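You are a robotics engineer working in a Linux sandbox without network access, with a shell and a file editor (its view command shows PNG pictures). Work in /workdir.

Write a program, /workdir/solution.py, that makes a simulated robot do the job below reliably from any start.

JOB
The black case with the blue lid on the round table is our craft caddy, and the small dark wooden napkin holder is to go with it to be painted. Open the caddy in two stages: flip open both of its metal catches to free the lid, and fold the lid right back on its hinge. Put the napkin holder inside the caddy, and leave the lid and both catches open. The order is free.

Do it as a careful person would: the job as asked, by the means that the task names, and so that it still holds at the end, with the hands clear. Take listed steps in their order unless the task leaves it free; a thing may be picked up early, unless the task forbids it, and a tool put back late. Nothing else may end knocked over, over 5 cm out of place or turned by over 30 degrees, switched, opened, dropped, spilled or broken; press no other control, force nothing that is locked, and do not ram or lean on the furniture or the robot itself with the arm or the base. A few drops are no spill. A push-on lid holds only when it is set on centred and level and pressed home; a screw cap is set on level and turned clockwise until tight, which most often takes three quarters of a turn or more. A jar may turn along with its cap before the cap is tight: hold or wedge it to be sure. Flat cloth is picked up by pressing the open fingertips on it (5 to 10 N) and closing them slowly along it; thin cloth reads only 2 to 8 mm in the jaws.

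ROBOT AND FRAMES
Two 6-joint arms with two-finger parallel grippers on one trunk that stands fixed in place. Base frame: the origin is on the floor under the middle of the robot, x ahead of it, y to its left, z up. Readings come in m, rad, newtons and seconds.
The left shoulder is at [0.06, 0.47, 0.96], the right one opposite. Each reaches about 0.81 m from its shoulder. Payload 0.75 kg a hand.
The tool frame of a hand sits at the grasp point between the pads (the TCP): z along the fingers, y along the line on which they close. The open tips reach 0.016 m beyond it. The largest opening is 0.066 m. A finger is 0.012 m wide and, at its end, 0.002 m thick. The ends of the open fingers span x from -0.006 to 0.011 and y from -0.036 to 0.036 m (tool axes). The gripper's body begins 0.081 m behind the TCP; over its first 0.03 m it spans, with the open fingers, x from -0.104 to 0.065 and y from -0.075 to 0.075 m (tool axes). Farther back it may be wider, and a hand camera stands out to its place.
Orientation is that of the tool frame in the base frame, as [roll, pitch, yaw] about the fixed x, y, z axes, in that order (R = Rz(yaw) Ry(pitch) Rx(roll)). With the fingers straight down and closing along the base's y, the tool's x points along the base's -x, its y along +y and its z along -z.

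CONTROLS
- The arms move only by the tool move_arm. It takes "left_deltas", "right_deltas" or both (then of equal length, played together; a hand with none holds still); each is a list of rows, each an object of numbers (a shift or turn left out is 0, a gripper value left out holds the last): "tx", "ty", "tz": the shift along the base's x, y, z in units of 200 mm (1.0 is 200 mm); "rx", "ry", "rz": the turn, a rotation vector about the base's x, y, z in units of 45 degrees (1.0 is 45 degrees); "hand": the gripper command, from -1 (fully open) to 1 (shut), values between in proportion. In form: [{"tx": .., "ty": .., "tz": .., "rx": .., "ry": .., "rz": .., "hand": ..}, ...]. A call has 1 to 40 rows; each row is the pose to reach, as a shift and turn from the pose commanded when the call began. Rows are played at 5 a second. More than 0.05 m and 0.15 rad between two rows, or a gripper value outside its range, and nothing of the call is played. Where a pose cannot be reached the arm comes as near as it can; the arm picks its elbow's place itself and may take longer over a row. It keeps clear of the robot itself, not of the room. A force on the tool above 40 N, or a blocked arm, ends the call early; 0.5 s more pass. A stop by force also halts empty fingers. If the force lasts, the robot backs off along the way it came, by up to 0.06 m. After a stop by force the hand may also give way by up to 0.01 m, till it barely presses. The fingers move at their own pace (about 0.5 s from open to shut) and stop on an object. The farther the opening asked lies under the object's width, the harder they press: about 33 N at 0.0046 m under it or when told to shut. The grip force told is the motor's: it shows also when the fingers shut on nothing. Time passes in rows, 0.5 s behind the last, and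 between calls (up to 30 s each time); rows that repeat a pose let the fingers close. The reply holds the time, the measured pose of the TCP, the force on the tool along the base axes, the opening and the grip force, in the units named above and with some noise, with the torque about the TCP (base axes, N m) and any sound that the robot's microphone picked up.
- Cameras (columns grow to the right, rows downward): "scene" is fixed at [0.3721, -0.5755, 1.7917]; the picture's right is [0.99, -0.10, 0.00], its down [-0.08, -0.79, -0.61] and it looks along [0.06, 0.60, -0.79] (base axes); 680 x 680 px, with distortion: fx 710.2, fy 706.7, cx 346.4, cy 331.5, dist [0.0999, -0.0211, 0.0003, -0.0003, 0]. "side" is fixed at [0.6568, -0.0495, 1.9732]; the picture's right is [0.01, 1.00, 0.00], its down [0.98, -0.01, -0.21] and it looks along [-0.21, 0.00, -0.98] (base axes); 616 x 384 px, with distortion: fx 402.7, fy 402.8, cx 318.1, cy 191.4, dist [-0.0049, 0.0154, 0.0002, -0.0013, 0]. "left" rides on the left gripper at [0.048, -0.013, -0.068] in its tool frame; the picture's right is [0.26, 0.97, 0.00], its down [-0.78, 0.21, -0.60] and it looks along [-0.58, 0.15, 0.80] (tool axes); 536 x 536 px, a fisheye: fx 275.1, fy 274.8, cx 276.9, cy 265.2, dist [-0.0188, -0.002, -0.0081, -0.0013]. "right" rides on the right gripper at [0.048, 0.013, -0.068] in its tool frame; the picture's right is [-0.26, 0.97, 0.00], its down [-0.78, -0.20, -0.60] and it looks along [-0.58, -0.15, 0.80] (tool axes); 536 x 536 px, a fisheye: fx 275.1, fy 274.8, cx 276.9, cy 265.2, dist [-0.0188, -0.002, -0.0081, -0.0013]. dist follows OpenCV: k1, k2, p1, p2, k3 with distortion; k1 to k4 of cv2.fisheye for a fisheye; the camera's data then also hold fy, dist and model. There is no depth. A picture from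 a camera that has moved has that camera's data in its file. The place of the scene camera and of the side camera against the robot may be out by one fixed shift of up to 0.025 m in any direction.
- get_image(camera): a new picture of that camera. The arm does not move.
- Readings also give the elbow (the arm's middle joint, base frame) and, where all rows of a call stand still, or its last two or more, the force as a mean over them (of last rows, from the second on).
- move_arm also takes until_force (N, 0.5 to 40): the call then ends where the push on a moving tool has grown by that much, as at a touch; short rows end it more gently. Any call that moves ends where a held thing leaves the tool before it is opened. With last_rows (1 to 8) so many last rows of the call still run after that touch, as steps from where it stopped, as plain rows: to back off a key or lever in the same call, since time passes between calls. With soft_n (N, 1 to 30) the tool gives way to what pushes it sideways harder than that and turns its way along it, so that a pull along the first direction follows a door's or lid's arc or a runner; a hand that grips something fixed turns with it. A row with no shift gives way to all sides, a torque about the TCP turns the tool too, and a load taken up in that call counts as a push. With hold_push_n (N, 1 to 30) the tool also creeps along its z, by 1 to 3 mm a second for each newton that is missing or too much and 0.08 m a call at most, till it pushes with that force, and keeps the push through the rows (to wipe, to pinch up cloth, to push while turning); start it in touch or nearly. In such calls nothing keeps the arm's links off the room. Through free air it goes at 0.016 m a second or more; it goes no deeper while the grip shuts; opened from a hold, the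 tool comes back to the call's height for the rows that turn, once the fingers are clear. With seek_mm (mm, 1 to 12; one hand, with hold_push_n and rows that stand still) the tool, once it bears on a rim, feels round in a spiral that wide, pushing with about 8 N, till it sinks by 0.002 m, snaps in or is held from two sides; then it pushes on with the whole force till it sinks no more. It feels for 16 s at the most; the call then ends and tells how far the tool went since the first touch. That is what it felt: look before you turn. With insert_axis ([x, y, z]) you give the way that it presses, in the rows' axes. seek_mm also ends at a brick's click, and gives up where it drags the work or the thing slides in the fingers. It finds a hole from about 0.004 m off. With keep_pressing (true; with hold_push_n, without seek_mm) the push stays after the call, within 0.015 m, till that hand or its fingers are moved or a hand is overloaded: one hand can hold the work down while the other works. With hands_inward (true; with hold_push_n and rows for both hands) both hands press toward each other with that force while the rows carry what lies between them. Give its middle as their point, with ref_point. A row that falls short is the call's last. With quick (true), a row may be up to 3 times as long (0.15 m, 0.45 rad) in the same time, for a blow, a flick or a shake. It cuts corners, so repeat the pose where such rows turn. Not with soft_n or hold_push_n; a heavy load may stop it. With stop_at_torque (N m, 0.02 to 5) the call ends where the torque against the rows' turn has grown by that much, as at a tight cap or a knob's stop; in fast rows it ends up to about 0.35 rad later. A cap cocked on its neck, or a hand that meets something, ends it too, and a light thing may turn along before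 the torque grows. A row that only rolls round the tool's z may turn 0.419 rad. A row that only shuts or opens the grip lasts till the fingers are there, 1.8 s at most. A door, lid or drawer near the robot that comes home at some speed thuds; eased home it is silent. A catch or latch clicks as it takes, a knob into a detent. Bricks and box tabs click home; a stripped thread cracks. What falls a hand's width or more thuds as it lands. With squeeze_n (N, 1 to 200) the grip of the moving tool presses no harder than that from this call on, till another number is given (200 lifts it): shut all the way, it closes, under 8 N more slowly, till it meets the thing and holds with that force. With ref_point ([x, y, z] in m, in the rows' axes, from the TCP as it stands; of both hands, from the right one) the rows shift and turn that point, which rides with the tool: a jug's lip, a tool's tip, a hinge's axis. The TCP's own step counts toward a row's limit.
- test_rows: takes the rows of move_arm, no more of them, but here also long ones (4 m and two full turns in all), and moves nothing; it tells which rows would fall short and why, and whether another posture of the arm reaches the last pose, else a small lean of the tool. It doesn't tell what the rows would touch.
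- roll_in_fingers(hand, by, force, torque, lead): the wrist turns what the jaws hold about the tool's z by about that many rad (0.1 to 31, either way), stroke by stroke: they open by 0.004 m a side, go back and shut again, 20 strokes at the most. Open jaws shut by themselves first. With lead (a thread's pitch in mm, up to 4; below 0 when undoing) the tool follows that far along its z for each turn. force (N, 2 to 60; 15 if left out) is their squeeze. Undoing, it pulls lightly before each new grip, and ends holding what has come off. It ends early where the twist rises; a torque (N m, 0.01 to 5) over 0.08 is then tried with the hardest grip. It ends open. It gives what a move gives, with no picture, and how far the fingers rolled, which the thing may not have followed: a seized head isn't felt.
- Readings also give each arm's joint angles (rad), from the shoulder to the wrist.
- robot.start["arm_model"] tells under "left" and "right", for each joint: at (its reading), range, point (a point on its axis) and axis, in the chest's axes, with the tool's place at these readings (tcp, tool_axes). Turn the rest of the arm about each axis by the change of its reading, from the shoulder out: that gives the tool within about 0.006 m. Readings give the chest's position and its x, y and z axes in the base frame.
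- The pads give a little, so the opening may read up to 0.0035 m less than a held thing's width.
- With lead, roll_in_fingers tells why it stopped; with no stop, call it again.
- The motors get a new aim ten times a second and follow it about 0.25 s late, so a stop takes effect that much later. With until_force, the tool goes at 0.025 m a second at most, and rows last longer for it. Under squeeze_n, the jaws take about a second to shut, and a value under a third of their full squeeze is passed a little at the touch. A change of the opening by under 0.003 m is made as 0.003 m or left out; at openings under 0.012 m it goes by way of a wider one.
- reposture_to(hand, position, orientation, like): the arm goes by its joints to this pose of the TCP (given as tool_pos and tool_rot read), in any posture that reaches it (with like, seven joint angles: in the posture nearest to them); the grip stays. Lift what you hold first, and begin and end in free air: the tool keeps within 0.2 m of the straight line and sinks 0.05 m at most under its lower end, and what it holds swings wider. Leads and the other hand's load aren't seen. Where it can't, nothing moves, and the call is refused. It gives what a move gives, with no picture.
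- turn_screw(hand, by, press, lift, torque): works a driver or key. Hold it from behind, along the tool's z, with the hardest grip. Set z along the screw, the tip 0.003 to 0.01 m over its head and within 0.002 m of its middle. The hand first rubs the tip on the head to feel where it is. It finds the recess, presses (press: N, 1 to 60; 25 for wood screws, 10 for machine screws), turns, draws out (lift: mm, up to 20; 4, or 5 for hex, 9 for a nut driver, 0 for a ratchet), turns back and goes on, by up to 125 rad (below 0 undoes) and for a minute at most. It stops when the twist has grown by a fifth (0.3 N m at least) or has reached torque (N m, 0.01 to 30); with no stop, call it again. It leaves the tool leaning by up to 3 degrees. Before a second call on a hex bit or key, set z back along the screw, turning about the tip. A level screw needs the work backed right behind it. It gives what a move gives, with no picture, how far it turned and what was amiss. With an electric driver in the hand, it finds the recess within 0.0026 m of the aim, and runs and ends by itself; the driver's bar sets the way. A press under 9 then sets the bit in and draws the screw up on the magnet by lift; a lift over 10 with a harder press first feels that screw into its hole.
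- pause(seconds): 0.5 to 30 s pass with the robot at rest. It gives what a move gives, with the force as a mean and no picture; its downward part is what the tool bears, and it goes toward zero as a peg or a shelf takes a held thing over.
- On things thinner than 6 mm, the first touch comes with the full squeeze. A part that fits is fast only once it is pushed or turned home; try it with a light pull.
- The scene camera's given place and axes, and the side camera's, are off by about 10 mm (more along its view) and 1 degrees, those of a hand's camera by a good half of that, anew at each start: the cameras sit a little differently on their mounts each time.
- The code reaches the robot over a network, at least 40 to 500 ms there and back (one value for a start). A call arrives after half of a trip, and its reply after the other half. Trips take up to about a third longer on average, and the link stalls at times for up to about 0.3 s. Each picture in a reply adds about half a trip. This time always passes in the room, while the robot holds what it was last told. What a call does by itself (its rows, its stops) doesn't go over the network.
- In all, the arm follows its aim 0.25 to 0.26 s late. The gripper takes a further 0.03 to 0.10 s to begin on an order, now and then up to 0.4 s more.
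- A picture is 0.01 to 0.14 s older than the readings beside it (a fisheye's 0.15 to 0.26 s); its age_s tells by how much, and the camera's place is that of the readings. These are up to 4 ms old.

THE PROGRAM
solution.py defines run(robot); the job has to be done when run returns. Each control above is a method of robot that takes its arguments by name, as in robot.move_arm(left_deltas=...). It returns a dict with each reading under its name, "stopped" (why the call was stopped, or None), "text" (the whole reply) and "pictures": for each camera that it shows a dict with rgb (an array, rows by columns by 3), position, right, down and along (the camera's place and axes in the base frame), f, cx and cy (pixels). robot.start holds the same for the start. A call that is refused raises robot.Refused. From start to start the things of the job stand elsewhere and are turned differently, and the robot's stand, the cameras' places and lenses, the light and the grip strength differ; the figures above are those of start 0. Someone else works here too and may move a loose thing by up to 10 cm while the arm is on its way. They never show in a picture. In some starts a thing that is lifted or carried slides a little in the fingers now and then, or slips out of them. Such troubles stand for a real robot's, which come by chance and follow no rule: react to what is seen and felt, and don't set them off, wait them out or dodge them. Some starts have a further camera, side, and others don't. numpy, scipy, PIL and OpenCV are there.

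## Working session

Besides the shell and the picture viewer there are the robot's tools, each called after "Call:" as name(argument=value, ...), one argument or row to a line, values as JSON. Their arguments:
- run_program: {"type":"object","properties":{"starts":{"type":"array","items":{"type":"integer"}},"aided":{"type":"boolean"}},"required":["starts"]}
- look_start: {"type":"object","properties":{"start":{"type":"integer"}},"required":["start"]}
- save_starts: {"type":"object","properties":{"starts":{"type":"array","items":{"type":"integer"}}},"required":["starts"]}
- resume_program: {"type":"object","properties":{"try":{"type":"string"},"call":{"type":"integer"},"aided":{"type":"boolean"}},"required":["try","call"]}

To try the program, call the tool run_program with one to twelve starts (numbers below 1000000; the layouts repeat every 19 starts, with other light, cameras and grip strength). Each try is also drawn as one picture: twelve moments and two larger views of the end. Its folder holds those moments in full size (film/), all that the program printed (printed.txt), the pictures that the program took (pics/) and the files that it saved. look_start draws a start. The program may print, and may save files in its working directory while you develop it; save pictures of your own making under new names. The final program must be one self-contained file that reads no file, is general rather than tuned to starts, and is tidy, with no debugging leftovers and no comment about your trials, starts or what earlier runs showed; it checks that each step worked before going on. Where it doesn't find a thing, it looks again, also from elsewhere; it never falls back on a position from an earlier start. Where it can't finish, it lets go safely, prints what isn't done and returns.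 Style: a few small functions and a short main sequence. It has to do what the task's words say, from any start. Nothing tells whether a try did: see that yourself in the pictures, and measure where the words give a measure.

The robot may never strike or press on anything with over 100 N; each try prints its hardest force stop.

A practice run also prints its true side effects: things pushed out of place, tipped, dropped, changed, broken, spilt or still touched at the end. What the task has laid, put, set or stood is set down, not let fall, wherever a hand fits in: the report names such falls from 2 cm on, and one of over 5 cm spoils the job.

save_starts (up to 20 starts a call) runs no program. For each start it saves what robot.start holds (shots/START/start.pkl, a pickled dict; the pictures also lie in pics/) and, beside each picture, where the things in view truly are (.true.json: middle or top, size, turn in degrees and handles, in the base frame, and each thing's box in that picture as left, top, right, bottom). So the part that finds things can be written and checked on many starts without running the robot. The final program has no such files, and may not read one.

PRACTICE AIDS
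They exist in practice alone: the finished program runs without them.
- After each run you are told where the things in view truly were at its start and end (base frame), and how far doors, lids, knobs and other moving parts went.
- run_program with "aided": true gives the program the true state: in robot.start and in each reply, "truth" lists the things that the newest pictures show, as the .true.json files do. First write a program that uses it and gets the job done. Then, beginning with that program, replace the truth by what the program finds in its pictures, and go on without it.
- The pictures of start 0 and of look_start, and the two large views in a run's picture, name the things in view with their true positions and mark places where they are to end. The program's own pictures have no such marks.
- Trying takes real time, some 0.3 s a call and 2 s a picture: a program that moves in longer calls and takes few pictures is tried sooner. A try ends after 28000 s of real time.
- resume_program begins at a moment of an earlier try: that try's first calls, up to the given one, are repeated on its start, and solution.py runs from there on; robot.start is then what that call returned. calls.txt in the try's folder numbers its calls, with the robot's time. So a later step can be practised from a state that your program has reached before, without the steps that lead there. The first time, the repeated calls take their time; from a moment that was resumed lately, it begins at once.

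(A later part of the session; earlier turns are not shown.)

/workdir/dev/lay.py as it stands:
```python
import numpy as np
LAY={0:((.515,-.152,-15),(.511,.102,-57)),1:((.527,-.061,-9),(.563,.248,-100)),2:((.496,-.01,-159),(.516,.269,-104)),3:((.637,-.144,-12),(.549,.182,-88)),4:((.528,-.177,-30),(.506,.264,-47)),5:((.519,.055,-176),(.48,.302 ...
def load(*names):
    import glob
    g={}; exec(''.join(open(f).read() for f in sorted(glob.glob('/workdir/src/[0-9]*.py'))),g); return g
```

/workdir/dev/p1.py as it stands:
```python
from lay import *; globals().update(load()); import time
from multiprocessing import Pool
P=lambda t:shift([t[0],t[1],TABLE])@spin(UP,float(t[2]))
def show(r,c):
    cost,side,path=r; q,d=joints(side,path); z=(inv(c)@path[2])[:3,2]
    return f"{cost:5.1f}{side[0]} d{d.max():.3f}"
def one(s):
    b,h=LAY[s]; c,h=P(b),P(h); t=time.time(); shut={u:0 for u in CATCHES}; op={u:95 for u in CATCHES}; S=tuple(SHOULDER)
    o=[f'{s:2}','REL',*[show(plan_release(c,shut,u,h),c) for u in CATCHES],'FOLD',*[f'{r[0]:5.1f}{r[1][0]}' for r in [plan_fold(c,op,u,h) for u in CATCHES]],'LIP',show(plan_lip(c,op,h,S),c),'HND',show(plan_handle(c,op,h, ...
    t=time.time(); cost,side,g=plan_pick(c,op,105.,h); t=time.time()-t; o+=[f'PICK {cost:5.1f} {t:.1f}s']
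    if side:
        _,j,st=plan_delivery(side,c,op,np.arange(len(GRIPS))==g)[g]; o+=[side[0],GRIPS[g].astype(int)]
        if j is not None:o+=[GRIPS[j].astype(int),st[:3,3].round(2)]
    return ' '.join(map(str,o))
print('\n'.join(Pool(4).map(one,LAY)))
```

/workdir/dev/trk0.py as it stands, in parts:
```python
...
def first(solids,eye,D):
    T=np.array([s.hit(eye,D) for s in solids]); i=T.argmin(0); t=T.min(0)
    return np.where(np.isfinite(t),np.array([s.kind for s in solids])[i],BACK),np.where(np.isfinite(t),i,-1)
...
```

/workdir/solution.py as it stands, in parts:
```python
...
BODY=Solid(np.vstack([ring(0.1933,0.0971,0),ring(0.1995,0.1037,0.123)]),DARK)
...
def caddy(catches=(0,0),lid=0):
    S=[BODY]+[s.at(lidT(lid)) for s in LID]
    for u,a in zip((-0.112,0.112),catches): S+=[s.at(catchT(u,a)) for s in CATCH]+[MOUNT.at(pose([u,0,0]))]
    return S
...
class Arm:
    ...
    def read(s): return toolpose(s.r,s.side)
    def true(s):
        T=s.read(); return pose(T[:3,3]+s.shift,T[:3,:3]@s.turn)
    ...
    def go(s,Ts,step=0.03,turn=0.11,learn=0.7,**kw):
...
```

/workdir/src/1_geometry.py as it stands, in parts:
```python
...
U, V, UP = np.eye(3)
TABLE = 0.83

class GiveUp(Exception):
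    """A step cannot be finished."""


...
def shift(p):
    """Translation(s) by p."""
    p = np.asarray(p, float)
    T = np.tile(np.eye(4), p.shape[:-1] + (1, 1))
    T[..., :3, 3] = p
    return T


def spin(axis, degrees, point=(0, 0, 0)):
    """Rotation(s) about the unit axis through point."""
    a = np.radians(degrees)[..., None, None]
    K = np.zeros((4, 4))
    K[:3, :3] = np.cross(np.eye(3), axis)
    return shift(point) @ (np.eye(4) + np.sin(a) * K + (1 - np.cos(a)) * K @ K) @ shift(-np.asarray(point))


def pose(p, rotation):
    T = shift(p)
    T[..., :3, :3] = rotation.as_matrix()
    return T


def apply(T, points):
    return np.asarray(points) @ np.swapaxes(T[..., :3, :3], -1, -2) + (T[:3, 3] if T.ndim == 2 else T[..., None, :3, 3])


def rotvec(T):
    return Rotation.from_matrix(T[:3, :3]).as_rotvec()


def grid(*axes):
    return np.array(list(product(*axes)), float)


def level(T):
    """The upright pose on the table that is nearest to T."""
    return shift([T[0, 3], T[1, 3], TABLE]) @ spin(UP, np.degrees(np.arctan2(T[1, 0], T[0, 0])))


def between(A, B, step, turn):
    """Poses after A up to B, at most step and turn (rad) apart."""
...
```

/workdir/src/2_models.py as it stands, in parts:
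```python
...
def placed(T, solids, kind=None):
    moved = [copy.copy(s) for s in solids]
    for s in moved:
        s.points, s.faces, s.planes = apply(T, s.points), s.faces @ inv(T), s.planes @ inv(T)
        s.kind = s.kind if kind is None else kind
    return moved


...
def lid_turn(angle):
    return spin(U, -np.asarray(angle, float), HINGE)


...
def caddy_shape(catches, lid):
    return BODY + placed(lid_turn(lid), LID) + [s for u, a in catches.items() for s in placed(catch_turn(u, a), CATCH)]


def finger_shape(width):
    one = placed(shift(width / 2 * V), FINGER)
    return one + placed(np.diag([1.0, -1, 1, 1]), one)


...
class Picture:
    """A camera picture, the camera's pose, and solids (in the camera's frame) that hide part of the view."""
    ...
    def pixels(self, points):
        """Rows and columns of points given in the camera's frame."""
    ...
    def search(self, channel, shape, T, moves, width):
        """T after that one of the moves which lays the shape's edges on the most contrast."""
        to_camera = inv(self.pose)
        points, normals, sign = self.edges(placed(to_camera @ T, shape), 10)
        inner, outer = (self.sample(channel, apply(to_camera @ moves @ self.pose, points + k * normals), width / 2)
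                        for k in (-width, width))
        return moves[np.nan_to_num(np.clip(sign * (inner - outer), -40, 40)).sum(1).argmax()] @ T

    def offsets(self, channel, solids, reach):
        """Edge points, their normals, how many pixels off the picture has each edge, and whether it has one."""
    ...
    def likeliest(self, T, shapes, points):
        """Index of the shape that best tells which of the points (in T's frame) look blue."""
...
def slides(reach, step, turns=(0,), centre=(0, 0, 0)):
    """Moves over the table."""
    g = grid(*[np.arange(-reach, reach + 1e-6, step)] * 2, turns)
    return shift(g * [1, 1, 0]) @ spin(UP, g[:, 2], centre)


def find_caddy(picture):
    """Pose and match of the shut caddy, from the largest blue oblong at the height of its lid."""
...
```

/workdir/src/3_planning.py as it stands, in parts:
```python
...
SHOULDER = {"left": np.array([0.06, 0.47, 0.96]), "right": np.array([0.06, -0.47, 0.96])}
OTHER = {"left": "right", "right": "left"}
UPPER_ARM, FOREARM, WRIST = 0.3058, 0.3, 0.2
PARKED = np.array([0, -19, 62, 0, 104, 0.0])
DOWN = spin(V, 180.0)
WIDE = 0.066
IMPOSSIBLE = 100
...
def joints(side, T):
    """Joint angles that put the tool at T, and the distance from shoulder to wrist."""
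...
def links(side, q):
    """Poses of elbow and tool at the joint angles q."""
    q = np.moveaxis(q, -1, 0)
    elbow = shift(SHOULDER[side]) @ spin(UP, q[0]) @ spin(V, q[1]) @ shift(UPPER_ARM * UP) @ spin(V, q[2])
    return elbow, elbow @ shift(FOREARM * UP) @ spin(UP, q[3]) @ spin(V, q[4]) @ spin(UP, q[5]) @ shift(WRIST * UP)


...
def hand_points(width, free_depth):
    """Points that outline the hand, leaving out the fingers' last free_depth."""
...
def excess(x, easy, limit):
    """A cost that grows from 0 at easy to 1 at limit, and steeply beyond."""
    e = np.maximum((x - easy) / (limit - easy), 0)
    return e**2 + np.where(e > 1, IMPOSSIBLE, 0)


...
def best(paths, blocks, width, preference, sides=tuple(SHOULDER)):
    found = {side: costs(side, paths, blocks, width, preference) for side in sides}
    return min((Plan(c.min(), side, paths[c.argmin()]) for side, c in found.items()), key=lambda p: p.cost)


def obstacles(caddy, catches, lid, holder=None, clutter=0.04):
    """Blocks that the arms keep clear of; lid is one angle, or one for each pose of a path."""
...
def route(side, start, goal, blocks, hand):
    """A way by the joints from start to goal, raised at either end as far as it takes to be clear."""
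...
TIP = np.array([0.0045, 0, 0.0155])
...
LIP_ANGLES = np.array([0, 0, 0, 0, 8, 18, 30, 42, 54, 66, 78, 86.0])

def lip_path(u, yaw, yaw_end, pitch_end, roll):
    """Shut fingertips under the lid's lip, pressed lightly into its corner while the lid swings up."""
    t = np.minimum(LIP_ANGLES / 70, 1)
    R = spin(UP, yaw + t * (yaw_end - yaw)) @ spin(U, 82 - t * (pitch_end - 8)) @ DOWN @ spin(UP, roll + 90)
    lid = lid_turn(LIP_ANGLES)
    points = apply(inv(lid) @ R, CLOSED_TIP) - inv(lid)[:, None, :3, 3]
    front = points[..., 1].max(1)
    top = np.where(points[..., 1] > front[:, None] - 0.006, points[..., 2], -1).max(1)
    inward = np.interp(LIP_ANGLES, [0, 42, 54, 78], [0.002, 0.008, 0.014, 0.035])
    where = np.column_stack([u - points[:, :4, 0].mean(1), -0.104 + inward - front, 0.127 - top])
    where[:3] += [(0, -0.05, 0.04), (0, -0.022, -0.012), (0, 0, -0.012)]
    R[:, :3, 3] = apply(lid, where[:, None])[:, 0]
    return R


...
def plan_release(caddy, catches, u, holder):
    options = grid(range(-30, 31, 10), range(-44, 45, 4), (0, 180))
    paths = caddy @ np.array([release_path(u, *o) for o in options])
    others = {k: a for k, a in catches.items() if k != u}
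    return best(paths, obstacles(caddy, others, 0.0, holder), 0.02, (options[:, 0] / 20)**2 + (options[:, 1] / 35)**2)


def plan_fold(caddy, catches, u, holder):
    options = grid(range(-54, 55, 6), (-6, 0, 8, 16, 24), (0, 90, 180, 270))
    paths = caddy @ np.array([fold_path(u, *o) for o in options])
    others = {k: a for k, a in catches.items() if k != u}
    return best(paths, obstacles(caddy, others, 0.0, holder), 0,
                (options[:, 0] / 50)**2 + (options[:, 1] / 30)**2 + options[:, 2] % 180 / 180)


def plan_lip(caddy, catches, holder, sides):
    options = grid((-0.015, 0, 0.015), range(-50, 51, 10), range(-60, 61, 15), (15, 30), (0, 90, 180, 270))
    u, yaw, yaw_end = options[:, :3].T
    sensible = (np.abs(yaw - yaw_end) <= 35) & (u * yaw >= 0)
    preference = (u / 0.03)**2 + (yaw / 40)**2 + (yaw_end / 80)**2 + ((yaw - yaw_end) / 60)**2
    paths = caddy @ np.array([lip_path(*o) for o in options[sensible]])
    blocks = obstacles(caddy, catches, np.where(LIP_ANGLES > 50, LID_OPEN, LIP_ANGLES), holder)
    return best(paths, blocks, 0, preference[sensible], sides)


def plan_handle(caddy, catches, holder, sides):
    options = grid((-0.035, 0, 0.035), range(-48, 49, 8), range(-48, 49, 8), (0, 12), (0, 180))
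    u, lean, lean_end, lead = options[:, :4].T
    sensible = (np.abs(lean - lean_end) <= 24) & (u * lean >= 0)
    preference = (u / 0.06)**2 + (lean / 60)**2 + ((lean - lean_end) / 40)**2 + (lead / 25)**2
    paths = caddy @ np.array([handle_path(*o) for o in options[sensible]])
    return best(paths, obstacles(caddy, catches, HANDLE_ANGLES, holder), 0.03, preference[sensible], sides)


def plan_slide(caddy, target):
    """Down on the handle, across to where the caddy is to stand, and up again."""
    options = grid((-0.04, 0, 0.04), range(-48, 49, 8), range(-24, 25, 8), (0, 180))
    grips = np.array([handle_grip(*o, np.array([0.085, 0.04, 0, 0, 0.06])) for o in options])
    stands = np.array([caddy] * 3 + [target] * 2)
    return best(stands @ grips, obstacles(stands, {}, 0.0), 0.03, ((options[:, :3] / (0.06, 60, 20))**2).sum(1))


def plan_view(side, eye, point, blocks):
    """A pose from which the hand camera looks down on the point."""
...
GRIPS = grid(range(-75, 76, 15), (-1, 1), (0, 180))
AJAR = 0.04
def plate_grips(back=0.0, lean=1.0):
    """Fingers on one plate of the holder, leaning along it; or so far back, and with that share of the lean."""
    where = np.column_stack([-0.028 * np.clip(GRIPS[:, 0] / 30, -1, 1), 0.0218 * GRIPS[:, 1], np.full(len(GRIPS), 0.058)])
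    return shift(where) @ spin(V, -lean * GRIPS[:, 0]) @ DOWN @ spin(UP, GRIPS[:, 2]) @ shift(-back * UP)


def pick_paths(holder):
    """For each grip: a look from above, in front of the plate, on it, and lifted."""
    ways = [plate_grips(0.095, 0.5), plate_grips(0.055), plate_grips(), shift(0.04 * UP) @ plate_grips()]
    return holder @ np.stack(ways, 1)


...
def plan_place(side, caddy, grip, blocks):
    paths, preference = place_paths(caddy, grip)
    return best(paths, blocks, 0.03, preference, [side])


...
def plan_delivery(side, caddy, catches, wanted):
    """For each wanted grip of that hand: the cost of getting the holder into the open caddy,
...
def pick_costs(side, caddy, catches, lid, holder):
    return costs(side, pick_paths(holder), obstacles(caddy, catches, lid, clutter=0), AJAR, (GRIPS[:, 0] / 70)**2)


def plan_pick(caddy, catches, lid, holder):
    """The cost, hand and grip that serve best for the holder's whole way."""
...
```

```bash
cd /workdir/src; python - <<'E'
s=open('3_planning.py').read()
s=s.replace('''def lip_path(u, yaw, yaw_end, pitch_end, roll):''','''def lip_path(u, yaw, swing, pitch, roll):''')
s=s.replace('''spin(UP, yaw + t * (yaw_end - yaw)) @ spin(U, 82 - t * (pitch_end - 8)) @ DOWN''','''spin(UP, yaw + t * swing) @ spin(U, 90 - pitch - 8 * t) @ DOWN''')
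a=s.index('def plan_lip'); b=s.index('def plan_handle')
s=s[:a]+'''def plan_lip(caddy, catches, holder, sides):
    options = grid((-0.014, 0, 0.014), range(-40, 41, 10), (-30, 0, 30), (8, 16), (0, 90, 180, 270))
    paths = caddy @ np.array([lip_path(*o) for o in options])
    blocks = obstacles(caddy, catches, np.where(LIP_ANGLES > 50, LID_OPEN, LIP_ANGLES), holder)
    return best(paths, blocks, 0, ((options[:, :4] / (0.02, 35, 50, 14))**2).sum(1), sides)


'''+s[b:]
open('3_planning.py','w').write(s)
E
cat > 4_arm.py <<'E'


# ---------------------------------------------------------------- an arm

def sag(q, way):
    """How far the soft joints come to rest from their aim, by weight and by friction against the way they came."""
    lift, forearm = np.radians([q[1], q[1] + q[2]])
    out = UPPER_ARM * np.sin(lift) + FOREARM * np.sin(forearm)
    weight = np.array([0, 2.3 * out - 0.45, 1.1 * np.sin(forearm)**2, 0, -0.45, 0])
    return weight - way * np.array([0.25, 0.6 + out, 0.6, 0.15, 0.1, 0.15])


class Arm:
    """Moves the true hand, which lies a little off the readings: by offset (base axes) and twist (its own)."""

    def __init__(self, robot, side):
        self.robot, self.side, self.reply = robot, side, robot.start
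        self.aim = self.goal = self.reading()
        self.opening, self.load = WIDE, None
        self.offset, self.twist = np.zeros(3), np.eye(4)
        self.way, self.bias = np.zeros(6), np.zeros(6)
        self.eye = self.find_eye(Picture(robot.start["pictures"][side]))

    def find_eye(self, picture):
        """The tool's pose in the frame of its camera, from where that sees the open fingers."""
        fingers, tool = finger_shape(self.width()), self.reading()
        moves = shift(grid(*[np.arange(-0.012, 0.013, 0.0015)] * 2, np.arange(-0.024, 0.025, 0.002)) @ picture.pose[:3, :3].T)
        tool = picture.search("dark", fingers, tool, moves, 4)
        tool, _ = picture.fit("dark", fingers, tool, [0.005] * 3 + [0.01] * 3, picture.pose, (8, 5, 3, 3))
        return inv(picture.pose) @ tool

    def reading(self):
        return pose(self.reply[self.side + "_tool_pos"], Rotation.from_euler("xyz", self.reply[self.side + "_tool_rot"]))

    def width(self):
        return self.reply[self.side + "_width"]

    def tool(self):
        return shift(self.offset) @ self.reading() @ self.twist

    def correct(self, tool):
        """Take note that the tool truly is at this pose."""
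        self.offset = (tool - self.reading())[:3, 3]
        self.twist = inv(shift(self.offset) @ self.reading()) @ tool

    def picture(self):
        picture = Picture(self.robot.get_image(camera=self.side)["pictures"][self.side])
        picture.pose = self.tool() @ inv(self.eye)
        carried = [] if self.load is None else placed(self.load, HOLDER)
        picture.cover = placed(self.eye, finger_shape(self.width()) + carried, IGNORED)
        return picture

    def in_reach(self, T):
        """T, leaned about the fingertips toward the shoulder if the arm is too short for it."""
        wrist = apply(T, -WRIST * UP) - SHOULDER[self.side]
        over = norm(wrist) - 0.598
        if over <= 0:
            return T
        axis = np.cross(T[:3, 2], wrist / norm(wrist))
        return spin(axis / norm(axis), min(12, np.degrees(over / WRIST / norm(axis))), apply(T, TIP)) @ T

    def play(self, aims, openings):
        """Send the aims as they are; returns why the robot stopped, if it did."""
        for i in range(0, len(aims), 40):
            rows = [dict(zip(("tx", "ty", "tz", "rx", "ry", "rz", "hand"), map(float, [
                *(T - self.aim)[:3, 3] / 0.2, *rotvec(T @ inv(self.aim)) / (np.pi / 4), 1 - 2 * opening / WIDE])))
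                for T, opening in zip(aims[i:i + 40], openings[i:i + 40])]
            self.reply = self.robot.move_arm(**{self.side + "_deltas": rows})
            self.aim, self.opening = aims[i + len(rows) - 1], openings[i + len(rows) - 1]
            if self.reply["stopped"]:
                self.aim = self.goal = self.reading()
                return self.reply["stopped"]
        return None

    def aims_for(self, goals):
        """Aims that bring the soft arm through the goals, given as readings."""
        aims, before = [self.aim], joints(self.side, self.goal)[0]
        for q in joints(self.side, np.array(goals))[0]:
            self.way, before = np.clip(self.way + (q - before) / 0.3, -1, 1), q
            aim = q - sag(q, self.way) - self.bias
            aim[2] = max(aim[2], 9)
            aims += between(aims[-1], links(self.side, aim)[1], 0.048, 0.145)
        return aims[1:] + aims[-1:]

    def move(self, path, opening=None, step=0.03):
        """Follow the path. Joint friction can trip the force stop, so go on as long as there is progress."""
        goals = [self.goal]
        for T in path:
            goals += between(goals[-1], shift(-self.offset) @ T @ inv(self.twist), step, 0.12)
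        goals, left = [self.in_reach(T) for T in goals[1:]], np.inf
        opening = self.opening if opening is None else opening
        while True:
            aims = self.aims_for(goals)
            stopped = self.play(aims, [opening] * len(aims))
            if self.load is not None and self.width() < EMPTY:
                self.load, self.goal = None, self.reading()
                raise Setback("the napkin holder slipped out of the fingers")
            if not stopped:
                self.goal = goals[-1]
                return
            goals = goals[np.argmin([norm((T - self.goal)[:3] * [0.1, 0.1, 0.1, 1]) for T in goals]):]
            if len(goals) >= left:
                raise Setback(f"the {self.side} arm is blocked")
            left = len(goals)

    def settle(self, path, opening=None, step=0.03, within=0.002):
        """Follow the path through free air, and learn the joints' errors till the hand rests on its end."""
        for _ in range(4):
            self.move(path, opening, step)
            error = joints(self.side, self.reading())[0] - joints(self.side, self.goal)[0]
            self.bias = np.clip(self.bias + 0.7 * np.clip(error, -1.5, 1.5), -2.5, 2.5)
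            if norm(apply(self.reading(), TIP) - apply(self.goal, TIP)) < within:
                return
            path = path[-1:]

    def travel(self, goal, blocks, opening=None):
        """Go to the goal by a way that is clear of the blocks."""
        hand = hand_points(max(self.opening, opening or 0), 0)
        if self.load is not None:
            hand = np.vstack([hand, *(s.points for s in placed(self.load, HOLDER))])
        way = route(self.side, self.tool(), goal, blocks, hand)
        if opening is not None and opening != self.opening:
            self.move(way[:8], step=0.042)
            way = way[8:]
        self.settle(way, opening, 0.042, 0.008)

    def grip(self, opening, rows=1):
        """Work the fingers while the arm holds still."""
        openings = [*np.linspace(self.opening, opening, rows + 1)[1:], opening, opening]
        self.play([self.aim] * len(openings), openings)


EMPTY = 0.0015
E
sed -i 's/^class GiveUp(Exception):/class Setback(Exception):/; s/"""A step cannot be finished."""/"""A step did not go as it should."""/' 1_geometry.py
cat > 5_job.py <<'E'


# ---------------------------------------------------------------- what is known of the table

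class Table:
    """The things on the table as they were last seen, and the arms that work on them."""

    def __init__(self, robot):
        self.robot = robot
        self.arms = {side: Arm(robot, side) for side in SHOULDER}
        self.cameras = {}
        self.caddy = self.home = self.holder = None
        self.catches, self.lid = dict.fromkeys(CATCHES, 0.0), 0.0
        self.stowed = False

    def shape(self):
        return caddy_shape(self.catches, self.lid)

    def blocks(self, clutter=0.04):
        return obstacles(self.caddy, self.catches, self.lid, self.holder, 0.2 if self.caddy is None else clutter)

    def park(self, side):
        arm, goal = self.arms[side], links(side, PARKED)[1]
        if norm((arm.reading() - goal)[:3, 3]) > 0.05:
            arm.travel(goal, self.blocks(), WIDE if arm.load is None else None)

    def bring(self, side, goal, opening=None, clutter=0.04):
        """Get the other arm out of the way and bring this one to the goal."""
        self.park(OTHER[side])
        self.arms[side].travel(goal, self.blocks(clutter), opening)
        return self.arms[side]

    def fixed_picture(self, name):
        picture = Picture(self.robot.get_image(camera=name)["pictures"][name])
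        picture.pose = self.cameras.get(name, picture.pose)
        return picture

    def overlook(self, point):
        """Bring the empty hand that does it most easily to where it looks down on the point."""
        plans = [plan_view(side, arm.eye, point, self.blocks()) for side, arm in self.arms.items() if arm.load is None]
        plan = min(plans, key=lambda p: p.cost)
        return self.bring(plan.side, plan.path[0], WIDE)

    def views(self, points):
        """Pictures of the table, each with how far off a thing may seem in it: from fixed cameras, then from the hands."""
        for name in self.cameras:
            yield self.fixed_picture(name), ON_TABLE
        for point in points:
            yield self.overlook(point).picture(), SEEN_FROM_HAND

    def survey(self):
        """Find the caddy, and set the fixed cameras right by it and by a hand's view of it."""
        seen = {}
        for name in set(self.robot.start["pictures"]) - set(SHOULDER):
            picture = self.fixed_picture(name)
            T, match = find_caddy(picture)
            if match > 0.5:
                seen[name] = (T, picture.pose)
        seen = dict(sorted(seen.items()))
        found = [T for T, _ in seen.values()]
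        for y in (-0.2, 0.1):
            if not found:
                T, match = find_caddy(self.overlook(np.array([0.55, y, TABLE + LID_TOP])).picture())
                found = [T] * (match > 0.4)
        if not found:
            raise Setback("the caddy is not to be seen")
        self.caddy = level(found[0])
        arm = self.overlook(apply(self.caddy, LID_TOP * UP))
        self.register(arm, 0.056)
        error = arm.offset * [1, 1, 0]
        arm.offset = arm.offset - error
        self.caddy = self.home = shift(-error) @ self.caddy
        self.cameras = {name: self.caddy @ inv(T) @ camera for name, (T, camera) in seen.items()
                        if norm(rotvec(T @ inv(self.caddy))) < 0.3}

    def register(self, arm, reach=0.016):
        """Learn from the hand's view of the caddy where the hand truly is. Returns the picture."""
        picture, tool = arm.picture(), arm.tool()
        T = picture.search("blue", self.shape(), self.caddy, slides(reach, 0.008), 8)
        T, match = picture.fit("blue", self.shape(), T, [0.05] * 3 + [0.012] * 3, tool)
        if match > 0.3:
            arm.correct(self.caddy @ inv(T) @ tool)
            picture.pose = arm.tool() @ inv(arm.eye)
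        return picture

    def track(self, touched):
        """See where the caddy stands now. A move that isn't the robot's own is taken as its new place."""
        for picture, slack in self.views([apply(self.caddy, RIM * UP)]):
            T = picture.search("blue", self.shape(), self.caddy, slides(0.112, 0.008, (-12, -6, 0, 6, 12), self.caddy[:3, 3]), 5)
            T, match = max((picture.fit("blue", self.shape(), guess, slack, reaches=(12, 8, 5, 4, 3)) for guess in (self.caddy, T)),
                           key=lambda f: f[1])
            if match > 0.35:
                moved = level(T) @ inv(self.caddy)
                if not touched and norm((level(T) - self.caddy)[:3, 3]) > 0.02:
                    self.home = moved @ self.home
                self.caddy = level(T)
                return picture
        raise Setback("the caddy is not to be seen")

    def read_catch(self, picture, u):
        angles = (0.0, 7.0, 14.0, 22.0, 35.0, CATCH_OPEN)
        shapes = [caddy_shape({**self.catches, u: a}, 0) for a in angles]
        points = grid(u + np.linspace(-0.012, 0.012, 7), np.linspace(-0.135, -0.078, 39), (0.15, 0.165, 0.183))
        self.catches[u] = angles[picture.likeliest(self.caddy, shapes, points)]

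    def read_lid(self):
        angles = (0.0, 35.0, 70.0, LID_OPEN)
        points = apply(lid_turn(angles), grid(np.linspace(-0.18, 0.18, 19), np.linspace(-0.09, 0.09, 10), [0.15])).reshape(-1, 3)
        picture, _ = next(self.views([apply(self.caddy, RIM * UP)]))
        self.lid = angles[picture.likeliest(self.caddy, [caddy_shape(self.catches, a) for a in angles], points)]

    def spot_holder(self, picture, slack):
        picture.cover = picture.cover + placed(inv(picture.pose) @ self.caddy, self.shape(), IGNORED)
        return find_holder(picture, self.caddy, slack)

    def find_holder(self):
        near = [] if self.holder is None else [self.holder[:3, 3]]
        for picture, slack in self.views(near + list(grid((0.52,), (0.28, 0.05, -0.4), [TABLE]))):
            T, match = self.spot_holder(picture, slack)
            if match > 0.55:
                self.holder = level(T)
                return
        raise Setback("the napkin holder is not to be seen")


SEEN_FROM_HAND = (0.04, 0.04, 0.2, 0.03, 0.03, 0.008)


# ---------------------------------------------------------------- the steps

def slide_caddy(table, target):
    """Pinch the carrying handle and slide the shut caddy to the target."""
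    plan = plan_slide(table.caddy, target)
    arm = table.bring(plan.side, plan.path[0], WIDE)
    table.register(arm)
    arm.settle(plan.path[1:2], 0.05)
    arm.move(plan.path[2:3], step=0.012)
    arm.grip(0)
    if arm.width() > 0.012:
        arm.move(shift(-0.003 * UP) @ plan.path[3:4], step=0.008)
    arm.grip(0.05)
    arm.move(plan.path[4:])
    table.track(touched=True)


def make_reachable(table, cost_at, centre, radii):
    """Slide the caddy to a place round centre if that makes the coming work much easier."""
    strayed = norm((table.caddy - centre)[:3, 3]) > max(radii) + 0.008
    here = np.inf if strayed else cost_at(table.caddy)
    if here < 7:
        return
    ways = [(s - table.caddy[:3, 3]) * [1, 1, 0] for s in SHOULDER.values()]
    ways = [w / norm(w) for w in ways + [-U]]
    places = [centre[:3, 3] + r * w for r in radii for w in ways] + [centre[:3, 3]]
    options = [(here - 2, None)]
    for p in places:
        target = shift(p - table.caddy[:3, 3]) @ table.caddy
        nearest = apply(target, BODY[0].points)[:, 0].min()
        cost = (norm(p - table.home[:3, 3]) / 0.04)**2 + excess(nearest, 0.27, 0.225) + cost_at(target)
        if cost < min(options[-1][0], IMPOSSIBLE):
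            cost += plan_slide(table.caddy, target).cost
            options += [(cost, target)] * (cost < options[-1][0])
    if options[-1][1] is not None and options[-1][0] < IMPOSSIBLE:
        slide_caddy(table, options[-1][1])


def feasible(plan, what):
    if plan.cost >= IMPOSSIBLE:
        raise Setback(f"{what} is out of reach")
    return plan


def release_catch(table, u, attempt):
    """Press the shut fingertips on the lid behind the hook and spread them: one holds the caddy, one pushes the hook."""
    plan = feasible(plan_release(table.caddy, table.catches, u, table.holder), "a catch")
    arm = table.bring(plan.side, plan.path[0], WIDE)
    table.register(arm)
    above, near, on_lid = shift(0.002 * (attempt % 3) * table.caddy[:3, 1]) @ plan.path
    arm.settle([near], 0)
    arm.move([shift(-min(0.02 + 0.005 * attempt, 0.032) * UP) @ on_lid], step=0.01)
    arm.grip(0.055, rows=7)
    arm.move([near, above])
    arm.grip(WIDE)
    table.track(touched=True)
    table.read_catch(table.register(arm), u)


def fold_catch(table, u):
    """Push the freed catch down till the fingertip rests on it at its stop."""
    plan = feasible(plan_fold(table.caddy, table.catches, u, table.holder), "a catch")
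    arm = table.bring(plan.side, plan.path[0], WIDE)
    table.register(arm)
    arm.settle(plan.path[1:2], 0)
    arm.move(plan.path[2:-2], step=0.012)
    held_up = (arm.tool() - plan.path[-3])[2, 3]
    arm.settle(plan.path[-2:], within=0.01)
    arm.grip(WIDE)
    table.track(touched=True)
    table.read_catch(table.register(arm), u)
    if table.catches[u] == CATCH_OPEN and not 0.004 < held_up < 0.024:
        table.catches[u] = 60.0


def catch_cost(table, caddy):
    """How hard the catches that aren't open yet would be with the caddy standing there."""
    return max(max(plan_release(caddy, table.catches, u, table.holder).cost if a < FREE else 0,
                   plan_fold(caddy, table.catches, u, table.holder).cost)
               for u, a in table.catches.items() if a < CATCH_OPEN) * 1.5


FREE = 10


def open_catches(table, attempt):
    while min(table.catches.values()) < CATCH_OPEN:
        table.track(touched=False)
        make_reachable(table, lambda caddy: catch_cost(table, caddy), table.caddy, (0.025, 0.045, 0.065, 0.09))
        u = max((u for u, a in table.catches.items() if a < CATCH_OPEN), key=lambda u: apply(table.caddy, u * U)[0])
        if table.catches[u] < FREE:
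            release_catch(table, u, attempt)
            if table.catches[u] < FREE:
                raise Setback("a catch stays shut")
        fold_catch(table, u)
        if table.catches[u] < CATCH_OPEN:
            raise Setback("a catch isn't right open")


def plan_lid(caddy, catches, holder, sides):
    """The easier way to swing the lid: (plan, whether it is by the handle)."""
    return min((plan_lip(caddy, catches, holder, sides), False), (plan_handle(caddy, catches, holder, sides), True),
               key=lambda p: p[0].cost)


def lid_costs(table, caddy):
    """How hard the rest is with the holder left standing till the lid is open, and with it taken first."""
    busy = [side for side, arm in table.arms.items() if arm.load is not None]
    if busy:
        return plan_lid(caddy, table.catches, None, [OTHER[busy[0]]])[0].cost, np.inf
    late = plan_lid(caddy, table.catches, table.holder, SHOULDER)[0].cost
    late += min(pick_costs(side, caddy, table.catches, LID_OPEN, table.holder).min() for side in SHOULDER)
    if late < 4:
        return late, np.inf
    early, side = min((pick_costs(side, caddy, table.catches, 0.0, table.holder).min(), side) for side in SHOULDER)
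    return late, 3 + early + plan_lid(caddy, table.catches, None, [OTHER[side]])[0].cost


def swing_by_lip(arm, path):
    arm.settle(path[1:2], 0)
    arm.move(path[2:], step=0.012)


def swing_by_handle(arm, path):
    arm.settle(path[1:2], 0.05)
    arm.move(path[2:3], step=0.012)
    arm.grip(0)
    if arm.width() > 0.012:
        arm.move(path[3:-1], step=0.012)
    arm.grip(0.05)
    arm.move(path[-1:] if arm.goal is not None else path[:1])


def open_lid(table, attempt):
    table.track(touched=False)
    if not any(arm.load is not None for arm in table.arms.values()):
        table.find_holder()
    make_reachable(table, lambda caddy: min(lid_costs(table, caddy)), table.home, (0.024,))
    late, early = lid_costs(table, table.caddy)
    if early < late:
        pick_holder(table)
    free = [side for side, arm in table.arms.items() if arm.load is None]
    plan, by_handle = plan_lid(table.caddy, table.catches, table.holder, free)
    arm = table.bring(feasible(plan, "the lid").side, plan.path[0], WIDE)
    table.register(arm)
    (swing_by_handle if by_handle else swing_by_lip)(arm, plan.path)
    table.lid = LID_OPEN
    table.park(arm.side)
    table.read_lid()
    table.track(touched=True)
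    if table.lid != LID_OPEN:
        raise Setback("the lid isn't right back")


def pick_holder(table):
    """Look at the holder from close by, and take it by one of its plates."""
    cost, side, grip = plan_pick(table.caddy, table.catches, table.lid, table.holder)
    if cost >= IMPOSSIBLE:
        raise Setback("the napkin holder is out of reach")
    arm = table.bring(side, pick_paths(table.holder)[grip, 0], WIDE, clutter=0)
    T, match = table.spot_holder(arm.picture(), SEEN_FROM_HAND)
    if match < 0.4:
        raise Setback("the napkin holder is not where it was")
    T = T @ spin(UP, 180.0 * (T[:3, 0] @ table.holder[:3, 0] < 0))
    if norm((T - table.holder)[:3, 3]) > 0.03 or T[:3, 0] @ table.holder[:3, 0] < 0.96:
        table.holder = level(T)
        raise Setback("the napkin holder has been moved")
    path = pick_paths(T)[grip]
    arm.settle(path[1:2], AJAR, within=0.003)
    arm.move(path[2:3], step=0.015)
    arm.grip(0)
    if not EMPTY < arm.width() < 0.012:
        arm.grip(AJAR)
        arm.move(path[1::-1])
        raise Setback("the fingers missed the napkin holder")
    arm.load, arm.grip_index, table.holder = inv(plate_grips()[grip]), grip, None
    arm.move(path[3:], step=0.02)


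def hand_over(table, giver, grip, stand):
    """Hold the holder out at stand, let the other hand take it with that grip, and draw back."""
    taker = table.arms[OTHER[giver.side]]
    given, taken, before = stand @ inv(giver.load), stand @ plate_grips()[grip], stand @ plate_grips(0.07)[grip]
    table.bring(giver.side, given, clutter=0).settle([given], within=0.003)
    taker.travel(before, table.blocks(0) + [(given, (-0.105, -0.06, -0.25), (0.065, 0.06, -0.06)),
                                            (stand, (-0.05, -0.025, 0), (0.05, 0.025, 0.075))], AJAR)
    taker.settle([before], within=0.003)
    taker.move([taken], step=0.015)
    taker.grip(0)
    if not EMPTY < taker.width() < 0.012:
        taker.grip(AJAR)
        taker.move([before])
        raise Setback("the other hand missed the napkin holder")
    giver.load, taker.load, taker.grip_index = None, inv(plate_grips()[grip]), grip
    giver.grip(AJAR)
    giver.move([given @ shift(-0.07 * UP)], step=0.02)


def set_down(table, arm):
    """Lower the holder into the caddy till the floor bears it, and let go."""
    plan = feasible(plan_place(arm.side, table.caddy, inv(arm.load), table.blocks(0)), "the inside of the caddy")
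    table.bring(arm.side, plan.path[0], clutter=0)
    table.register(arm)
    arm.settle([plan.path[0], shift(0.03 * UP) @ plan.path[2]], step=0.02, within=0.003)
    for depth in (0.008, 0.016, 0.024, 0.032):
        arm.move([shift(-depth * UP) @ plan.path[2]], step=0.01)
        if (arm.reading() - arm.goal)[2, 3] > 0.006:
            break
    arm.move([shift(-0.003 * UP) @ arm.tool()])
    arm.load, table.stowed = None, True
    arm.grip(0.03, rows=2)
    arm.move(plan.path[1::-1], step=0.02)


def stow_holder(table, attempt):
    def carrier():
        return next((arm for arm in table.arms.values() if arm.load is not None), None)

    table.track(touched=False)
    if carrier() is None:
        table.find_holder()
        pick_holder(table)
    arm = carrier()
    _, grip, stand = plan_delivery(arm.side, table.caddy, table.catches, np.arange(len(GRIPS)) == arm.grip_index)[arm.grip_index]
    if grip is not None:
        hand_over(table, arm, grip, stand)
    set_down(table, carrier())


def persist(step, table, attempts):
    for attempt in range(attempts):
        try:
            return step(table, attempt)
        except Setback as setback:
            print(f"Setback: {setback}.")
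    raise Setback(f"{step.__name__} failed")


def run(robot):
    table = Table(robot)
    try:
        persist(lambda t, a: t.survey(), table, 2)
        persist(lambda t, a: t.find_holder(), table, 2)
        persist(open_catches, table, 6)
        persist(open_lid, table, 4)
        persist(stow_holder, table, 5)
    except Setback as setback:
        print(f"Not done: {setback}.")
    for side in SHOULDER:
        table.park(side)
E
cd ../dev; cat > wrap.py <<'E'


# ======== DEV WRAPPER
import builtins, time, pickle, traceback, functools
np.set_printoptions(precision=1, suppress=True, linewidth=200)
_S = {'n': 0, 'truth': {}, 'table': None, 'calls': 0}
def log(*a):
    with open('log.txt', 'a') as f: builtins.print(*a, file=f)
def print(*a):
    builtins.print(*a); log('PRINT', *a)
def _note(r):
    _S['calls'] += 1
    for x in r.get('truth') or []: _S['truth'][x['name']] = x
def _state():
    T = _S['truth']
    if not T: return ''
    return 'TRUE ' + ' '.join(f"{T[k]['now']:.0f}" for k in sorted(T) if 'tool box' in k and 'now' in T[k]) + ''.join(
        f" {k[:3]}{T[k].get('centre')}{T[k].get('yaw', T[k].get('turn', ''))}/{T[k].get('tilt')}" for k in ('tool box', 'napkin holder') if k in T)
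def _p(T):
    return 'None' if T is None else f"({T[0,3]:.3f},{T[1,3]:.3f},{np.degrees(np.arctan2(T[1,0],T[0,0])):.0f})"
class _Robot:
    def __init__(s, r): s.r = r; s.start = r.start; _note(r.start)
    def __getattr__(s, k):
        def call(**kw):
            r = getattr(s.r, k)(**kw); _note(r)
            if k != 'get_image':
                for l in r['text'].split('\n'):
                    if not l.startswith(('time', 'left', 'right', 'chest', 'stops so')): log('     >', l[:200])
            return r
        return call
def _wrap(owner, name, after):
    f = owner[name] if isinstance(owner, dict) else getattr(owner, name)
    @functools.wraps(f)
    def g(*a, **k):
        r = f(*a, **k); after(r, *a, **k); return r
    if isinstance(owner, dict): owner[name] = g
    else: setattr(owner, name, g)
def _before(name):
    f = globals()[name]
    @functools.wraps(f)
    def g(*a, **k):
        log(f"== {name} #{_S['calls']-1}", *[x for x in a if isinstance(x, (int, float))]); return f(*a, **k)
    globals()[name] = g
def _played(r, arm, aims, op):
    t = _S['table']; tip = '' if t is None or t.caddy is None else (1000 * apply(inv(t.caddy) @ arm.tool(), TIP)).round().astype(int)
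    log(f"  .{arm.side[0]} #{_S['calls']-1} n{len(aims)} tip{tip} F{np.round(arm.reply[arm.side + '_ft_force']).astype(int)} w{1000*arm.width():.1f} d{joints(arm.side, arm.reading())[1]:.3f}", r or '')
_wrap(Arm, 'play', _played)
_wrap(Arm, 'move', lambda r, arm, *a, **k: log('    ~err', (1000 * (arm.reading() - arm.goal)[:3, 3]).round().astype(int), arm.bias))
_wrap(Arm, 'find_eye', lambda r, arm, p: log('  eye', arm.side, 1000 * (r - inv(p.pose) @ arm.reading())[:3, 3]))
def _fitted(r, pic, channel, shape, T, slack, *a, **k): _S['fit'] = (pic, channel, shape, r)
_wrap(Picture, 'fit', _fitted)
def _overlay(tag, pic, channel, shape, T):
    im = np.ascontiguousarray(np.asarray(pic.lens['rgb'])[..., ::-1])
    X, N, off, ok = pic.offsets(channel, placed(inv(pic.pose) @ T, shape), 3)
    for y, x, o, good in zip(*pic.pixels(X), off, ok):
        cv2.circle(im, (int(round(x)), int(round(y))), 1, (0, 255, 0) if good and abs(o) < 1.3 else (0, 255, 255) if good else (0, 0, 255), -1)
    cv2.imwrite(f"ov{_S['calls']-1:03d}_{tag}.jpg", im)
def _registered(pic, t, arm, *a):
    log(f"  register {arm.side[0]} #{_S['calls']-1} m{_S['fit'][3][1]:.2f} off{1000*arm.offset} tw{np.degrees(rotvec(arm.twist))}")
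    _overlay('reg', pic, 'blue', t.shape(), t.caddy)
_wrap(Table, 'register', _registered)
_wrap(Table, 'track', lambda r, t, **k: log(f"  track m{_S['fit'][3][1]:.2f}", _p(t.caddy), f'away {1000*norm((t.caddy-t.home)[:3,3]):.0f}', _state()))
_wrap(Table, 'read_catch', lambda r, t, *a: log('  catches', list(t.catches.values()), _state()))
_wrap(Table, 'read_lid', lambda r, t: log('  lid', t.lid, _state()))
def _spotted(r, t, pic, slack):
    log(f"  holder m{r[1]:.2f}", _p(r[0]), '' if r[0] is None else f'z{r[0][2,3]:.3f}', _state())
    if r[0] is not None: _overlay('hold', pic, 'dark', HOLDER, r[0])
_wrap(Table, 'spot_holder', _spotted)
_wrap(Table, '__init__', lambda r, t, *a: _S.update(table=t))
def _feasible(r, plan, what):
    t = _S['table']; log(f'  plan {what} {plan.side} cost {plan.cost:.1f} z', np.array2string((inv(t.caddy) @ plan.path[2])[:3, 2], precision=2), f'd{joints(plan.side, plan.path)[1].max():.3f}')
_wrap(globals(), 'feasible', _feasible)
_wrap(globals(), 'plan_pick', lambda r, *a: log('  pick', r, None if r[2] is None else GRIPS[r[2]]))
for _n in 'slide_caddy release_catch fold_catch open_lid swing_by_lip swing_by_handle pick_holder hand_over set_down'.split(): _before(_n)
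_run = run
def run(robot):
    t0 = time.process_time()
    try: _run(_Robot(robot))
    except Exception: log(traceback.format_exc()); raise
    finally: log('END', _state(), f'cpu {time.process_time()-t0:.0f}s')
E
cat > mk.sh <<'E'
#!/bin/bash
cd /workdir; cat src/[0-9]*.py > solution.py; [ "$1" = final ] || cat dev/wrap.py >> solution.py; python -c "import solution"
E
cat > lg.sh <<'E'
#!/bin/bash
# lg.sh folder [all]
if [ "$2" = all ]; then cat $1/log.txt; elif [ "$2" = mid ]; then grep -v "~err" $1/log.txt; else grep -vE "^ +(~err|\.[lr] .*[0-9] ?$|eye)" $1/log.txt; fi | sed -E 's/ +/ /g' | cut -c1-170
E
chmod +x mk.sh; ./mk.sh; OMP_NUM_THREADS=1 OPENBLAS_NUM_THREADS=1 python p1.py | cut -c1-105; grep -o '"name": "napkin holder"[^}]*' ../shots/0/pics/000_scene.true.json; python -c "
import json;print([t for t in json.load(open('../shots/0/pics/000_scene.true.json'))['things'] if t['name']=='napkin holder'])"
```

```text
 0 REL   0.1r d0.536   1.7r d0.543 FOLD   0.1r   0.7r LIP   0.4r d0.509 HND 311.8l d0.647 1.8s PICK   9.8
 1 REL   0.8r d0.545   4.4r d0.572 FOLD   0.3r   1.8r LIP   1.5r d0.555 HND   6.3l d0.590 1.8s PICK   4.4
 2 REL   5.0l d0.565   1.2r d0.541 FOLD   1.5l   0.4l LIP   3.6l d0.583 HND   1.0r d0.539 1.9s PICK   3.7
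 3 REL   1.0r d0.541 308.3r d0.607 FOLD   0.3r   4.5r LIP   2.8r d0.573 HND 325.4l d0.708 1.4s PICK  10.5
 4 REL   0.5r d0.544   1.5r d0.547 FOLD   0.1r   0.4r LIP   0.8r d0.538 HND 312.5l d0.652 2.2s PICK   8.7
 5 REL   4.5l d0.573   0.6l d0.545 FOLD   2.0l   0.3l LIP 102.4l d0.534 HND   6.6r d0.591 1.8s PICK   1.5
 6 REL   2.6r d0.549   5.2r d0.567 FOLD   0.4r   1.7r LIP   3.3r d0.585 HND 435.2l d0.739 1.7s PICK  12.8
 7 REL 306.2r d0.608   0.3r d0.541 FOLD 304.4r   0.6r LIP 105.7r d0.579 HND   1.0r d0.551 1.4s PICK  10.3
 8 REL 310.0r d0.629   0.9r d0.538 FOLD   5.9r   0.4r LIP   2.5r d0.572 HND 469.7r d0.829 1.3s PICK  11.0
 9 REL   2.0r d0.554   0.1r d0.530 FOLD 104.1r   1.5r LIP 353.7l d0.784 HND   0.2r d0.513 1.5s PICK   9.1
10 REL   0.8r d0.536 108.4r d0.592 FOLD   0.3r   4.0r LIP   1.9r d0.569 HND 308.5l d0.624 1.4s PICK   9.7
11 REL 305.2r d0.597   0.2r d0.530 FOLD   6.4r   0.4r LIP   5.3r d0.575 HND 102.8r d0.564 1.5s PICK   8.8
12 REL   1.3l d0.548   0.5r d0.537 FOLD   0.3l   0.3r LIP   1.2r d0.555 HND 451.3r d0.785 1.5s PICK   3.2
13 REL   0.6l d0.545 307.6r d0.601 FOLD   0.5l   1.5r LIP   7.3l d0.590 HND 317.2l d0.673 1.3s PICK   0.7
14 REL   1.8r d0.545 308.2l d0.614 FOLD   0.5r 107.6r LIP 306.0r d0.608 HND   0.6l d0.540 1.3s PICK 100.0
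15 REL   4.2r d0.545   2.5r d0.547 FOLD   1.0r   0.3r LIP   2.6r d0.563 HND 602.9l d1.045 1.7s PICK  11.8
16 REL   4.1r d0.579   0.4r d0.537 FOLD 305.3r   2.2l LIP 317.4l d0.675 HND   0.3r d0.517 1.5s PICK   8.8
17 REL 311.4l d0.630   1.8l d0.548 FOLD 106.4l   0.5l LIP 305.5l d0.602 HND   6.3r d0.591 0.6s PICK   5.3
18 REL 315.1r d0.655   0.6r d0.533 FOLD 309.3r   0.6r LIP 104.0r d0.554 HND 312.1r d0.648 0.8s PICK   9.4
"name": "napkin holder", "centre": [0.511, 0.102, 0.867], "size": [0.1, 0.05, 0.075], "yaw": -57.0, "tilt": 0, "foot_top_z": [0.83, 0.905], "box": [363, 314, 430, 387]
[{'name': 'napkin holder', 'centre': [0.511, 0.102, 0.867], 'size': [0.1, 0.05, 0.075], 'yaw': -57.0, 'tilt': 0, 'foot_top_z': [0.83, 0.905], 'box': [363, 314, 430, 387]}]
```

Call:
run_program(
  starts=[0],
  aided=true,
)

```text
start 0: the program ran to its end; ended at 185 s after 81 calls; force stops 0; side effects: none; picture: runs/013_start0/film.png
truly, at the start (base frame, m): left catch of the tool box middle [0.378, -0.231, 0.987], turned to -0.0 degrees (shut 0.0, open 95.0); right catch of the tool box middle [0.594, -0.289, 0.987], turned to -0.0 degrees (shut 0.0, open 95.0); tool box lid middle [0.515, -0.153, 0.997], turned to -0.0 degrees (shut 0.0, open 105.0); napkin holder middle [0.511, 0.102, 0.867], turned -57.0 degrees; tool box middle [0.515, -0.152, 0.891], turned -15.0 degrees; blue reel of thread middle [0.5, -0.522, 0.85], turned 90.0 degrees
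truly, at the end (base frame, m): left catch of the tool box middle [0.389, -0.233, 0.987], turned to -0.0 degrees (shut 0.0, open 95.0); right catch of the tool box middle [0.594, -0.337, 0.93], turned to 95.0 degrees (shut 0.0, open 95.0); tool box lid middle [0.523, -0.152, 0.997], turned to -0.0 degrees (shut 0.0, open 105.0); napkin holder middle [0.511, 0.102, 0.867], turned -57.0 degrees; tool box middle [0.524, -0.151, 0.891], turned -13.0 degrees
truly, parts that move: left catch of the tool box turns from 0 (shut) to 95 (open) degrees: -0 at the start, -0 to -0 on the way, -0 at the end; right catch of the tool box turns from 0 (shut) to 95 (open) degrees: -0 at the start, -0 to 95 on the way, 95 at the end; tool box lid turns from 0 (shut) to 105 (open) degrees: -0 at the start, -0 to -0 on the way, -0 at the end
Setback: a catch isn't right open.
Setback: a catch isn't right open.
Setback: a catch isn't right open.
Setback: a catch isn't right open.
Setback: a catch isn't right open.
Setback: a catch isn't right open.
Not done: open_catches failed.
```

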